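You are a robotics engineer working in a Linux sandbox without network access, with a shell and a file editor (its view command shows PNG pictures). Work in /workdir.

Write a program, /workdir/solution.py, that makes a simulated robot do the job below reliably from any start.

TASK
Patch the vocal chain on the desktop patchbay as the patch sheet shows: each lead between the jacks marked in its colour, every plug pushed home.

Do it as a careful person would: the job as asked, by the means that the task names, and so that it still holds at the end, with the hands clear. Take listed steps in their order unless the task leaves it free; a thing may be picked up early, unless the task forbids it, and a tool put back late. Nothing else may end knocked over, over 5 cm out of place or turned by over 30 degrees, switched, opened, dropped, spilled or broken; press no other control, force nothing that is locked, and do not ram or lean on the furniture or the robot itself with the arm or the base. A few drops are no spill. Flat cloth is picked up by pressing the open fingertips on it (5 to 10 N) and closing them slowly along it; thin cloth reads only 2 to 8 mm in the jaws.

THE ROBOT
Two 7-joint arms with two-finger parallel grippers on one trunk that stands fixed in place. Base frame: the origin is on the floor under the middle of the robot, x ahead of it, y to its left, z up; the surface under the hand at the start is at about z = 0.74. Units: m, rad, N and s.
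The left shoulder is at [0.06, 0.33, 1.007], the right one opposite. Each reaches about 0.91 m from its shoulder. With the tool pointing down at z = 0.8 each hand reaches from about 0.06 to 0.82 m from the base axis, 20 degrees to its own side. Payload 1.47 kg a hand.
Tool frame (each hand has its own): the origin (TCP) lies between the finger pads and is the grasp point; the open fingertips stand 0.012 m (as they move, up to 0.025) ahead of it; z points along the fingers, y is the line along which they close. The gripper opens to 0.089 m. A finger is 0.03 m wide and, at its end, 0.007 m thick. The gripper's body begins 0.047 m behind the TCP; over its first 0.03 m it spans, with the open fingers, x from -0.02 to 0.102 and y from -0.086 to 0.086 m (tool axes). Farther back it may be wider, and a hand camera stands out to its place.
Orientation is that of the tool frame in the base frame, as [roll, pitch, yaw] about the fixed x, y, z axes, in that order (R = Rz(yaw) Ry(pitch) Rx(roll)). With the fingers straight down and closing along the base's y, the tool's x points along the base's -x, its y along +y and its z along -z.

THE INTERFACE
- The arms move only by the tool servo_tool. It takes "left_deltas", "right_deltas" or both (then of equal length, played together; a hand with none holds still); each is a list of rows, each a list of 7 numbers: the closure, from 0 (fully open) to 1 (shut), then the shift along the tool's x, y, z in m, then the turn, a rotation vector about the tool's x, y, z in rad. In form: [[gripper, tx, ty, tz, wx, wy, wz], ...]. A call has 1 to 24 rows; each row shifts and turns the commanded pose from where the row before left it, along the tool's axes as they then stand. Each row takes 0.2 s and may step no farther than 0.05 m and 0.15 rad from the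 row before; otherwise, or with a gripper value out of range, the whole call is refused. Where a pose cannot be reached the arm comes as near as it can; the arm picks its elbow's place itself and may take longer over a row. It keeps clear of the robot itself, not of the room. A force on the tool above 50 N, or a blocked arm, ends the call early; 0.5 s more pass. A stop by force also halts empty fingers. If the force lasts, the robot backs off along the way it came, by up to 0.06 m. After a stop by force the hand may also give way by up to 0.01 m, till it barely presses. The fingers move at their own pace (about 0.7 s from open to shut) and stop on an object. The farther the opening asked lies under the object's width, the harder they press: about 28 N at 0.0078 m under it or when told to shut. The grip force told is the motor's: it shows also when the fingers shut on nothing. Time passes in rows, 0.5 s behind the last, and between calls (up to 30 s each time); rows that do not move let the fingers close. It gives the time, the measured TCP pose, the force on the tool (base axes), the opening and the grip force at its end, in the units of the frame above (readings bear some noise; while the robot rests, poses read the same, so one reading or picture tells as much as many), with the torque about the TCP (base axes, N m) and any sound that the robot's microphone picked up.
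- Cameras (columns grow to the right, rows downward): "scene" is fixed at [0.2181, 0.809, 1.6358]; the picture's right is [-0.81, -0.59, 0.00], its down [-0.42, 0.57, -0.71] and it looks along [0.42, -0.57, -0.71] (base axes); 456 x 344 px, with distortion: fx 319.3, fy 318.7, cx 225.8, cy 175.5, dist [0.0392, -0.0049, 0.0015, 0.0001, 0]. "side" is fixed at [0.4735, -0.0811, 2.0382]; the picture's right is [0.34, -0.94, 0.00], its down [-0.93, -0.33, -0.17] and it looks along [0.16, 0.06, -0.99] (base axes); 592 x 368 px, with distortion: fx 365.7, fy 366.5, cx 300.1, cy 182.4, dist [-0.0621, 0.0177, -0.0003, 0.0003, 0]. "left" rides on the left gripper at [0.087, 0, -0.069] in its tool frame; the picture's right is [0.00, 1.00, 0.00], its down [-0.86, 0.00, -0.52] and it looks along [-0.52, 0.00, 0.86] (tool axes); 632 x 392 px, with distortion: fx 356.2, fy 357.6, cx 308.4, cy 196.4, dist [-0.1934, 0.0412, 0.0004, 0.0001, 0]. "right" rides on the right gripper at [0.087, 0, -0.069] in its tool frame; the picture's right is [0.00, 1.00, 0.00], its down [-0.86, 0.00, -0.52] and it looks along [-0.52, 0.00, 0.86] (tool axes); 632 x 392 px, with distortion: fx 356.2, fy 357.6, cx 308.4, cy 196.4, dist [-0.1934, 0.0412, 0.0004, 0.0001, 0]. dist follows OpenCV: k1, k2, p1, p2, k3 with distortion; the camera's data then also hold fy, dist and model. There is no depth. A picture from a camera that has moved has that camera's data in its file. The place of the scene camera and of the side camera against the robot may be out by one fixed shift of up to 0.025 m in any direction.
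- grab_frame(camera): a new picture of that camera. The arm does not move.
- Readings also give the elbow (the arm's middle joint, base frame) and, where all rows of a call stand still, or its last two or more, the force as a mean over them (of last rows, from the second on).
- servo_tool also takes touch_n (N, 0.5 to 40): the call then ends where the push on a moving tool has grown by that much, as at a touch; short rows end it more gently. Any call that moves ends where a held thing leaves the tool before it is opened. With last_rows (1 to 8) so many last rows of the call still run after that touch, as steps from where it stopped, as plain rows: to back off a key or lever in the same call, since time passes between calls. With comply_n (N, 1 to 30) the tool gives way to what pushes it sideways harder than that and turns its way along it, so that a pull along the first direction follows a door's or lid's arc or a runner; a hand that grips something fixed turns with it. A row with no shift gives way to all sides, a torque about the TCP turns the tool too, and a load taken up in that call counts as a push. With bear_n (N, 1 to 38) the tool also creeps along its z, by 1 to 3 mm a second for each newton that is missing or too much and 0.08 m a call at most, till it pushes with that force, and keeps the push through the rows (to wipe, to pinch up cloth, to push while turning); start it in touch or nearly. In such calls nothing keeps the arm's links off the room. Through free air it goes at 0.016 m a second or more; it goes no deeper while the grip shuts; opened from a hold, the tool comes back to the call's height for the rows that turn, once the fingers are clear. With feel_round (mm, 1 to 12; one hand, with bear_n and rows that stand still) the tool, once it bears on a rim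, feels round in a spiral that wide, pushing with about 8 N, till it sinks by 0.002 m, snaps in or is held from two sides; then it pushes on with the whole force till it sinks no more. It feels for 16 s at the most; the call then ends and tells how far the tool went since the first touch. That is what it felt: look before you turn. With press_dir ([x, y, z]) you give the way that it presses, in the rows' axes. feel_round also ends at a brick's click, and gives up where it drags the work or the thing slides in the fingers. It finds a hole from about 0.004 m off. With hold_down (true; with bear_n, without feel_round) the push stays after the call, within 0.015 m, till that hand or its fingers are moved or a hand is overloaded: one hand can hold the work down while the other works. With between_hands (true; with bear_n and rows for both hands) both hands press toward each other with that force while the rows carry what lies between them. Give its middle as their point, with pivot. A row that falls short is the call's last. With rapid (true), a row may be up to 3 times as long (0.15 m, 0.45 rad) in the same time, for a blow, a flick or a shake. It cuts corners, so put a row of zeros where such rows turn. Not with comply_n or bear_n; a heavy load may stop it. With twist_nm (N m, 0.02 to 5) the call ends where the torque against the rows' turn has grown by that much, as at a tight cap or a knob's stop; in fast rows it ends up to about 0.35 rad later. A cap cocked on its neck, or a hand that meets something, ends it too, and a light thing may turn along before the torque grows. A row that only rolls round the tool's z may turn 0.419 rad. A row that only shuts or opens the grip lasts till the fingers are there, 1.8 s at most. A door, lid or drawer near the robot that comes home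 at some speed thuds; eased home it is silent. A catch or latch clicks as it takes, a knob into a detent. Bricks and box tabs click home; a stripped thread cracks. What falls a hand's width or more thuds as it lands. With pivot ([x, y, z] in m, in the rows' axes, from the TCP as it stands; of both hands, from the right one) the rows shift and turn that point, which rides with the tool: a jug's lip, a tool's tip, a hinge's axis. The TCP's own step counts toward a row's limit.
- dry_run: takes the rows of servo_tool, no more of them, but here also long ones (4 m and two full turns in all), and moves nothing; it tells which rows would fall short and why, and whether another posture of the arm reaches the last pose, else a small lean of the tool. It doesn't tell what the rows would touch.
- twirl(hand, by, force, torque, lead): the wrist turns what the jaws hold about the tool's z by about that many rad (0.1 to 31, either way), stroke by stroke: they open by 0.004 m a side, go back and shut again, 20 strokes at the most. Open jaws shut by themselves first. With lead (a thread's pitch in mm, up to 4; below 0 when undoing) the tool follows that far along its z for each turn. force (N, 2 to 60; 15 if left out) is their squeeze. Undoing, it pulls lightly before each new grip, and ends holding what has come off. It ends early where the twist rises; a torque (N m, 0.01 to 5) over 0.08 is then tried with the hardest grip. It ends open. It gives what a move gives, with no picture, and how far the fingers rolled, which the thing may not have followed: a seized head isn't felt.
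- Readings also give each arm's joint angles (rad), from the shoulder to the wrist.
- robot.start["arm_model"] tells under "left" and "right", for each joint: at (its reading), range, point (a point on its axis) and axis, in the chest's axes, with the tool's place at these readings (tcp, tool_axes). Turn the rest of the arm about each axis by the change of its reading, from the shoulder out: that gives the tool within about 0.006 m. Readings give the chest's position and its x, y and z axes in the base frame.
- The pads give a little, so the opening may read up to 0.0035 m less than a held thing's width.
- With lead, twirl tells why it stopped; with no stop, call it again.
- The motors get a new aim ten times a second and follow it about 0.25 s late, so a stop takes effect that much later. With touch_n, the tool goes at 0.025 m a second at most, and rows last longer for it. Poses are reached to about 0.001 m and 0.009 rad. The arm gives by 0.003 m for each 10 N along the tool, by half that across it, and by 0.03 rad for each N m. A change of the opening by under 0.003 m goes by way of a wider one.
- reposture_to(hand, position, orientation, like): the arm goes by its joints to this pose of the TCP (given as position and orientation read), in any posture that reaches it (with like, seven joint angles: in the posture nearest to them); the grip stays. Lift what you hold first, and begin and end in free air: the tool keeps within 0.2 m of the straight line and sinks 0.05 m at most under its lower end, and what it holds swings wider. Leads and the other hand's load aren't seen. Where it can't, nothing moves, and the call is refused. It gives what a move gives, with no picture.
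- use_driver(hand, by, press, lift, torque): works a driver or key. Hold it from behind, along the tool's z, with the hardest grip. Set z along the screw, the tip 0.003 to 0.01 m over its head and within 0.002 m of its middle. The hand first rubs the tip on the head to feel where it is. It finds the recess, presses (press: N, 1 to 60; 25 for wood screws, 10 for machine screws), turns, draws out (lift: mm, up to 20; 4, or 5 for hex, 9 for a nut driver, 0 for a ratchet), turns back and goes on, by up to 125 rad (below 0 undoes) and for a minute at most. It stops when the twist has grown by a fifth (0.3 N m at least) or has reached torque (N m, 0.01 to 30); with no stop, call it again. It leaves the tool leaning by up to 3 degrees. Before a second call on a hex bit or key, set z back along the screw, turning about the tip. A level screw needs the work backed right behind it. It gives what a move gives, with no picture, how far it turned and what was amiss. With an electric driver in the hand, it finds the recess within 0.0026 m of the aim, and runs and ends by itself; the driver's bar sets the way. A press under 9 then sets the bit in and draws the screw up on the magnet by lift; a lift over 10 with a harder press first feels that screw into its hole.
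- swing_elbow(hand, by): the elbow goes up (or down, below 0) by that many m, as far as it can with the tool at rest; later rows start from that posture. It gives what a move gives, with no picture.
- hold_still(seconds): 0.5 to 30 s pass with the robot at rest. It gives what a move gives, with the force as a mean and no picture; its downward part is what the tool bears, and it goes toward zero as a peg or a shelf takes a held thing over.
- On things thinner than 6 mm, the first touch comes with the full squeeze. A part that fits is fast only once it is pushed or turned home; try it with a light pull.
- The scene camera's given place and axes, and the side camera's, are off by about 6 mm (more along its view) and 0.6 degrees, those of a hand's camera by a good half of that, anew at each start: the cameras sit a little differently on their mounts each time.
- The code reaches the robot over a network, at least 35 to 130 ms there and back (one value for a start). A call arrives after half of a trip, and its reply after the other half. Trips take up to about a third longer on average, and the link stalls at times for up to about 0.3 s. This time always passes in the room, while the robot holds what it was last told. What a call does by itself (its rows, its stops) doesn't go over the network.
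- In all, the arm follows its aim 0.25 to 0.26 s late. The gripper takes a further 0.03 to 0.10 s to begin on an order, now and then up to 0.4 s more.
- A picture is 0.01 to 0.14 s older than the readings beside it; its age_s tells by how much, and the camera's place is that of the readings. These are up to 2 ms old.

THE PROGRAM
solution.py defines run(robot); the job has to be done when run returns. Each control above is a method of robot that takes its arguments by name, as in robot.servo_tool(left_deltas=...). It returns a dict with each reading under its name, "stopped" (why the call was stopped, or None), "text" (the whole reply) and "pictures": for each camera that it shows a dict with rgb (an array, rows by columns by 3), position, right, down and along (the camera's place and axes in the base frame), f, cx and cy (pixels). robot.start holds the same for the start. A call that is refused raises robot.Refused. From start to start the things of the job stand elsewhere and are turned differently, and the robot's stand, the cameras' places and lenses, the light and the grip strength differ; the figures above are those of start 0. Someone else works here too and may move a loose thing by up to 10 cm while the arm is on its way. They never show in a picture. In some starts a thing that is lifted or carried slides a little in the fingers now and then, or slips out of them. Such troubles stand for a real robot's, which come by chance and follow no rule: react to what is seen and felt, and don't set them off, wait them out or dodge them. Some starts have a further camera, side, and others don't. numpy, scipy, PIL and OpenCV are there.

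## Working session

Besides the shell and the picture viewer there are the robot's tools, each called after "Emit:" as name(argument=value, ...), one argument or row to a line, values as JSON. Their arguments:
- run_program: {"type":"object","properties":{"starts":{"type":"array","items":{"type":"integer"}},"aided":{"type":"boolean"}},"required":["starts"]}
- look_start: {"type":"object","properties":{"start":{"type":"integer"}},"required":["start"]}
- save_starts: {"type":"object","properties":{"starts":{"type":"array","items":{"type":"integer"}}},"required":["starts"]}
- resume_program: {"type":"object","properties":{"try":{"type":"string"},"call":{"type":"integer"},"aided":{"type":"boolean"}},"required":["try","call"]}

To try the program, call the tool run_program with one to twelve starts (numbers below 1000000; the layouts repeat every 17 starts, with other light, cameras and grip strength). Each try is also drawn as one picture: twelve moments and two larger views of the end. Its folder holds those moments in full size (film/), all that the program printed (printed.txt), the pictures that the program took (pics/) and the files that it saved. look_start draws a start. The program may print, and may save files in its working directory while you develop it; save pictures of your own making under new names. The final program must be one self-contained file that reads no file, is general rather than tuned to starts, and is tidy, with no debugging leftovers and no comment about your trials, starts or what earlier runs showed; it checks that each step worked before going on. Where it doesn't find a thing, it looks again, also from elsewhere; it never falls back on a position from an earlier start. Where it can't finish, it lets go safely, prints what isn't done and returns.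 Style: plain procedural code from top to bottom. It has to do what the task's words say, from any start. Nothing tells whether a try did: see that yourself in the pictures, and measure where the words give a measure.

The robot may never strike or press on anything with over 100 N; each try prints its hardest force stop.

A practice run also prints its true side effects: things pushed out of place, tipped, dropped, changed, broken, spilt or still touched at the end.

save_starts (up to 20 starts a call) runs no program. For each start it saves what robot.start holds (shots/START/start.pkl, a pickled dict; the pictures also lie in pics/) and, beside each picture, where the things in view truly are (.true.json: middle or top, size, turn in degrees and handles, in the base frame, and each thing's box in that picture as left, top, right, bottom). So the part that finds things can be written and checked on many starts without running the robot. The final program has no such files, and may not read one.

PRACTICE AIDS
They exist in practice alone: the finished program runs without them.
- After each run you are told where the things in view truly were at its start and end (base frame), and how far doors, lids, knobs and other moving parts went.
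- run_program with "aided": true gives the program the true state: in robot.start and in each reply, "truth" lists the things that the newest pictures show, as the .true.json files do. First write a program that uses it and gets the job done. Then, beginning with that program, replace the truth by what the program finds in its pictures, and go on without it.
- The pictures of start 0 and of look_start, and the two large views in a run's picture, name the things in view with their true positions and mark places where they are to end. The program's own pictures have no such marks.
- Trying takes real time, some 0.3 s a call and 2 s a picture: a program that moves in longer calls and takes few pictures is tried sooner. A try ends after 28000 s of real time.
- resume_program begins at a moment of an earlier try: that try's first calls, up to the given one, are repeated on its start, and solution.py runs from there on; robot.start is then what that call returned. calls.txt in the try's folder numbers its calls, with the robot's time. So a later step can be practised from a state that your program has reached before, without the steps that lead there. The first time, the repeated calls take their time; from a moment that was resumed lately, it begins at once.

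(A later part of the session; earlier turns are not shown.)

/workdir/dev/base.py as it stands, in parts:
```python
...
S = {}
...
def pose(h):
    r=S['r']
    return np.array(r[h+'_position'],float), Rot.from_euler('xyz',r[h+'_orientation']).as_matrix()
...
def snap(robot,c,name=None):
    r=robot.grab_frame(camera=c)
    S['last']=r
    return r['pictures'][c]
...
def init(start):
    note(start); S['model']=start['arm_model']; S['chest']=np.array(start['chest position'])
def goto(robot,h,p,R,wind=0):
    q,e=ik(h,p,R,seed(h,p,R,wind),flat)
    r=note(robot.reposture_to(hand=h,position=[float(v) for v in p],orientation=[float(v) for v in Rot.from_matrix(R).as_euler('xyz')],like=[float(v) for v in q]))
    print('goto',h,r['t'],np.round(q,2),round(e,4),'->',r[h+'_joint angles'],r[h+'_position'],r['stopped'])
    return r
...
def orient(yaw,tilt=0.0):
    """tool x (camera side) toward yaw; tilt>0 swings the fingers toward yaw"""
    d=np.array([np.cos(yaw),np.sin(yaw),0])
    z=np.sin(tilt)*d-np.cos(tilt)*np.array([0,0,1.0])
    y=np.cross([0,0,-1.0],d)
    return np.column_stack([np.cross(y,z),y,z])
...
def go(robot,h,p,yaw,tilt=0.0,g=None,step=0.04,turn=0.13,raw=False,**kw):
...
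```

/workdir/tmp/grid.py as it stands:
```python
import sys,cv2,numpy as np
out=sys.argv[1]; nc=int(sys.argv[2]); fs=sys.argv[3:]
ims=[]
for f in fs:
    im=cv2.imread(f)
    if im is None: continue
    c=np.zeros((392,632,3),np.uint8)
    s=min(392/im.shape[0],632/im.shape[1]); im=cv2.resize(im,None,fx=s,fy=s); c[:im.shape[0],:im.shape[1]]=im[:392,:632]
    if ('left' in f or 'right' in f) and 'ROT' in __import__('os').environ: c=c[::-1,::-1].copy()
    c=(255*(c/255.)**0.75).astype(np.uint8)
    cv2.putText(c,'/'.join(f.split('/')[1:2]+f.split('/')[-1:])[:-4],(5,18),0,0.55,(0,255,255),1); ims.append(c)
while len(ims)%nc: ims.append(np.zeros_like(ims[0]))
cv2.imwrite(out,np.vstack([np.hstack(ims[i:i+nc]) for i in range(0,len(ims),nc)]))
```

View /workdir/runs/006_start3/film.png

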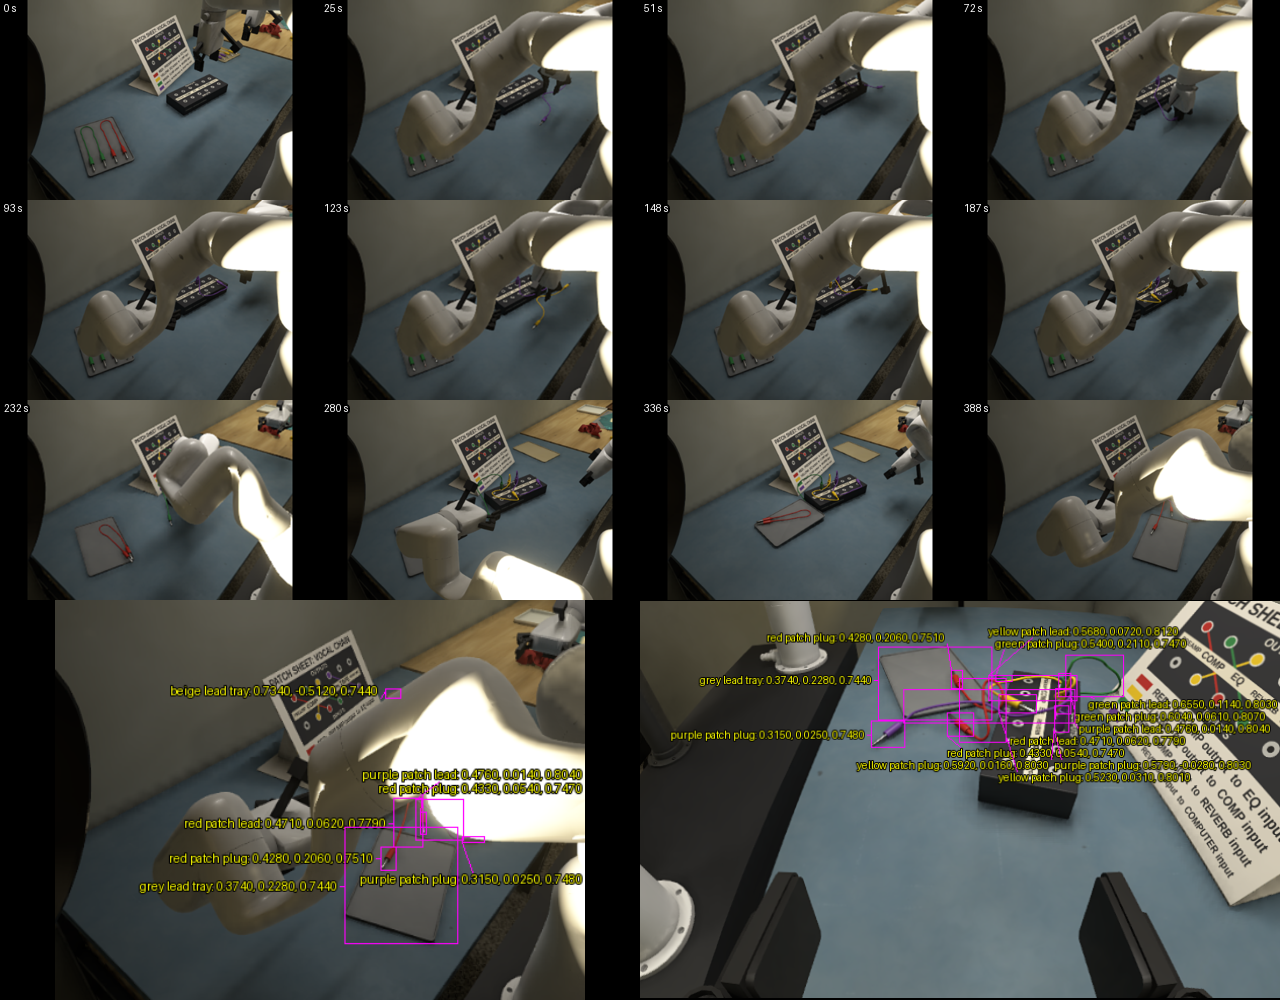

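```bash
cd /workdir; P=runs/006_start3/pics; ls $P/*.png | xargs -n1 basename | tr '\n' ' ' | cut -c1-1500; python3 tmp/grid.py tmp/g.png 3 $(ls $P/*.png | grep -v 000_ | sed -n '12,13p;15p;18p;21p;52p;55p;57p;93p' ); python3 -c "
import cv2; im=cv2.imread('tmp/g.png'); cv2.imwrite('tmp/g.png',cv2.resize(im,None,fx=0.8,fy=0.8,interpolation=cv2.INTER_AREA))"
```

```text
000_left.png 000_right.png 000_scene.png 000_side.png 004_side.png 017_right.png 021_right.png 023_right.png 026_right.png 029_right.png 030_left.png 033_right.png 037_right.png 038_left.png 040_right.png 041_left.png 046_right.png 047_left.png 051_right.png 052_left.png 053_scene.png 057_side.png 059_right.png 061_right.png 069_left.png 071_right.png 073_right.png 074_left.png 078_right.png 082_right.png 083_left.png 085_right.png 086_left.png 091_right.png 092_left.png 096_right.png 097_left.png 098_scene.png 101_side.png 102_side.png 115_right.png 119_right.png 121_right.png 124_right.png 126_right.png 127_left.png 131_right.png 135_right.png 136_left.png 138_right.png 139_left.png 143_right.png 144_left.png 149_right.png 150_left.png 151_scene.png 154_side.png 157_right.png 159_right.png 166_left.png 168_right.png 170_right.png 171_left.png 174_right.png 178_right.png 179_left.png 181_right.png 182_left.png 186_right.png 187_left.png 191_right.png 192_left.png 193_scene.png 196_side.png 197_side.png 209_left.png 212_left.png 214_left.png 218_left.png 220_left.png 221_right.png 224_left.png 227_left.png 228_right.png 231_left.png 232_right.png 236_left.png 237_right.png 241_left.png 242_right.png 243_scene.png 246_side.png 248_right.png 250_right.png 257_left.png 259_right.png 261_right.png 262_left.png 265_right.png 269_right.png 270_left.png 272_right.png 273_left.png 277_right.png 278_left.png 282_right.png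 283_left.png 284_scene.png 287_side.png 288_side.png 299_left.p
```

View /workdir/tmp/g.png

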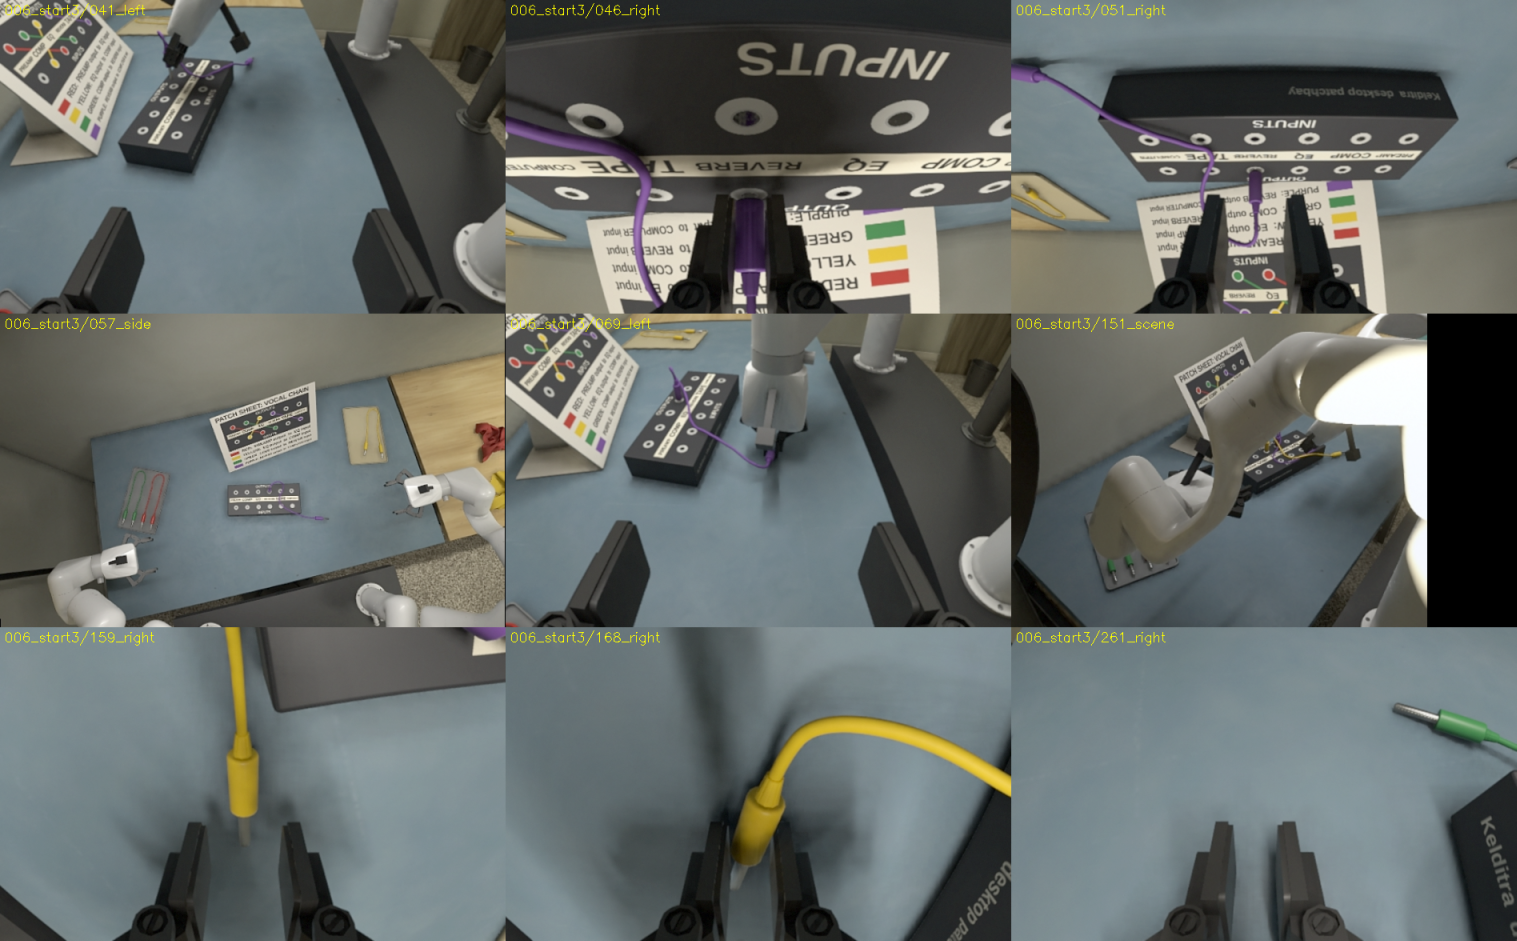

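```bash
cd /workdir; cat > dev/exp5.py <<'E'
D=np.radians
UP=np.array([0,0,1.0])
def dirv(a): return np.array([np.cos(a),np.sin(a),0])
def sg(h): return 1 if h=='left' else -1
LOG=[]
def shot(robot,h,tag):
    c=snap(robot,h); p,R=pose(h)
    LOG.append(dict(tag=tag,hand=h,cam=c,p=p,R=R,truth=S['last'].get('truth'),reading={k:v for k,v in S['r'].items() if k not in('pictures','truth')}))
def jump(robot,h,p,yaw,tilt):
    try: goto(robot,h,p,orient(yaw,tilt))
    except robot.Refused as e:
        print('refused',e); go(robot,h,p,yaw,tilt)
def view(robot,h,target,yaw,tilt,dist,tag,j=False):
    R=orient(yaw,tilt); p=target-dist*(R@[-0.5166,0,0.8562])-R@[0.087,0,-0.069]
    (jump if j else go)(robot,h,p,yaw,tilt)
    shot(robot,h,tag)
def run(robot):
    init(robot.start)
    t=[t for t in robot.start['truth'] if t['name']=='desktop patchbay'][0]
    B=np.array(t['centre'])+0.027*UP
    go(robot,'right',[0.42,-0.42,1.05],D(150))
    for h in ['left','right']:
        s=sg(h)
        view(robot,h,np.array([0.83,B[1],0.90]),D(-180*s),D(-40),0.45,'sheet')
        view(robot,h,B,D(-180*s),D(-20),0.24,'bay')
        view(robot,h,B,D(-150*s),D(10),0.26,'bay')
        view(robot,h,B,D(-90*s),D(65),0.30,'bay')
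        view(robot,h,B,D(-10*s),D(45),0.24,'bay')
        view(robot,h,np.array([0.62,0.54*s,0.75]),D(15*s),D(31),0.33,'tray',True)
        pl=sorted([t for t in S['last']['truth'] if 'plug' in t['name'] and t['centre'][1]*s>0],key=lambda t:abs(t['centre'][1]))[0]
        view(robot,h,np.array(pl['centre']),D(pl['yaw']+90),D(5),0.2,'plug')
        jump(robot,h,np.array([0.42,0.42*s,1.05]),D(-30*s),0)
    pickle.dump(LOG,open('log.pkl','wb'))
E
cat dev/base.py dev/exp5.py > solution.py
```

```text
(no output)
```

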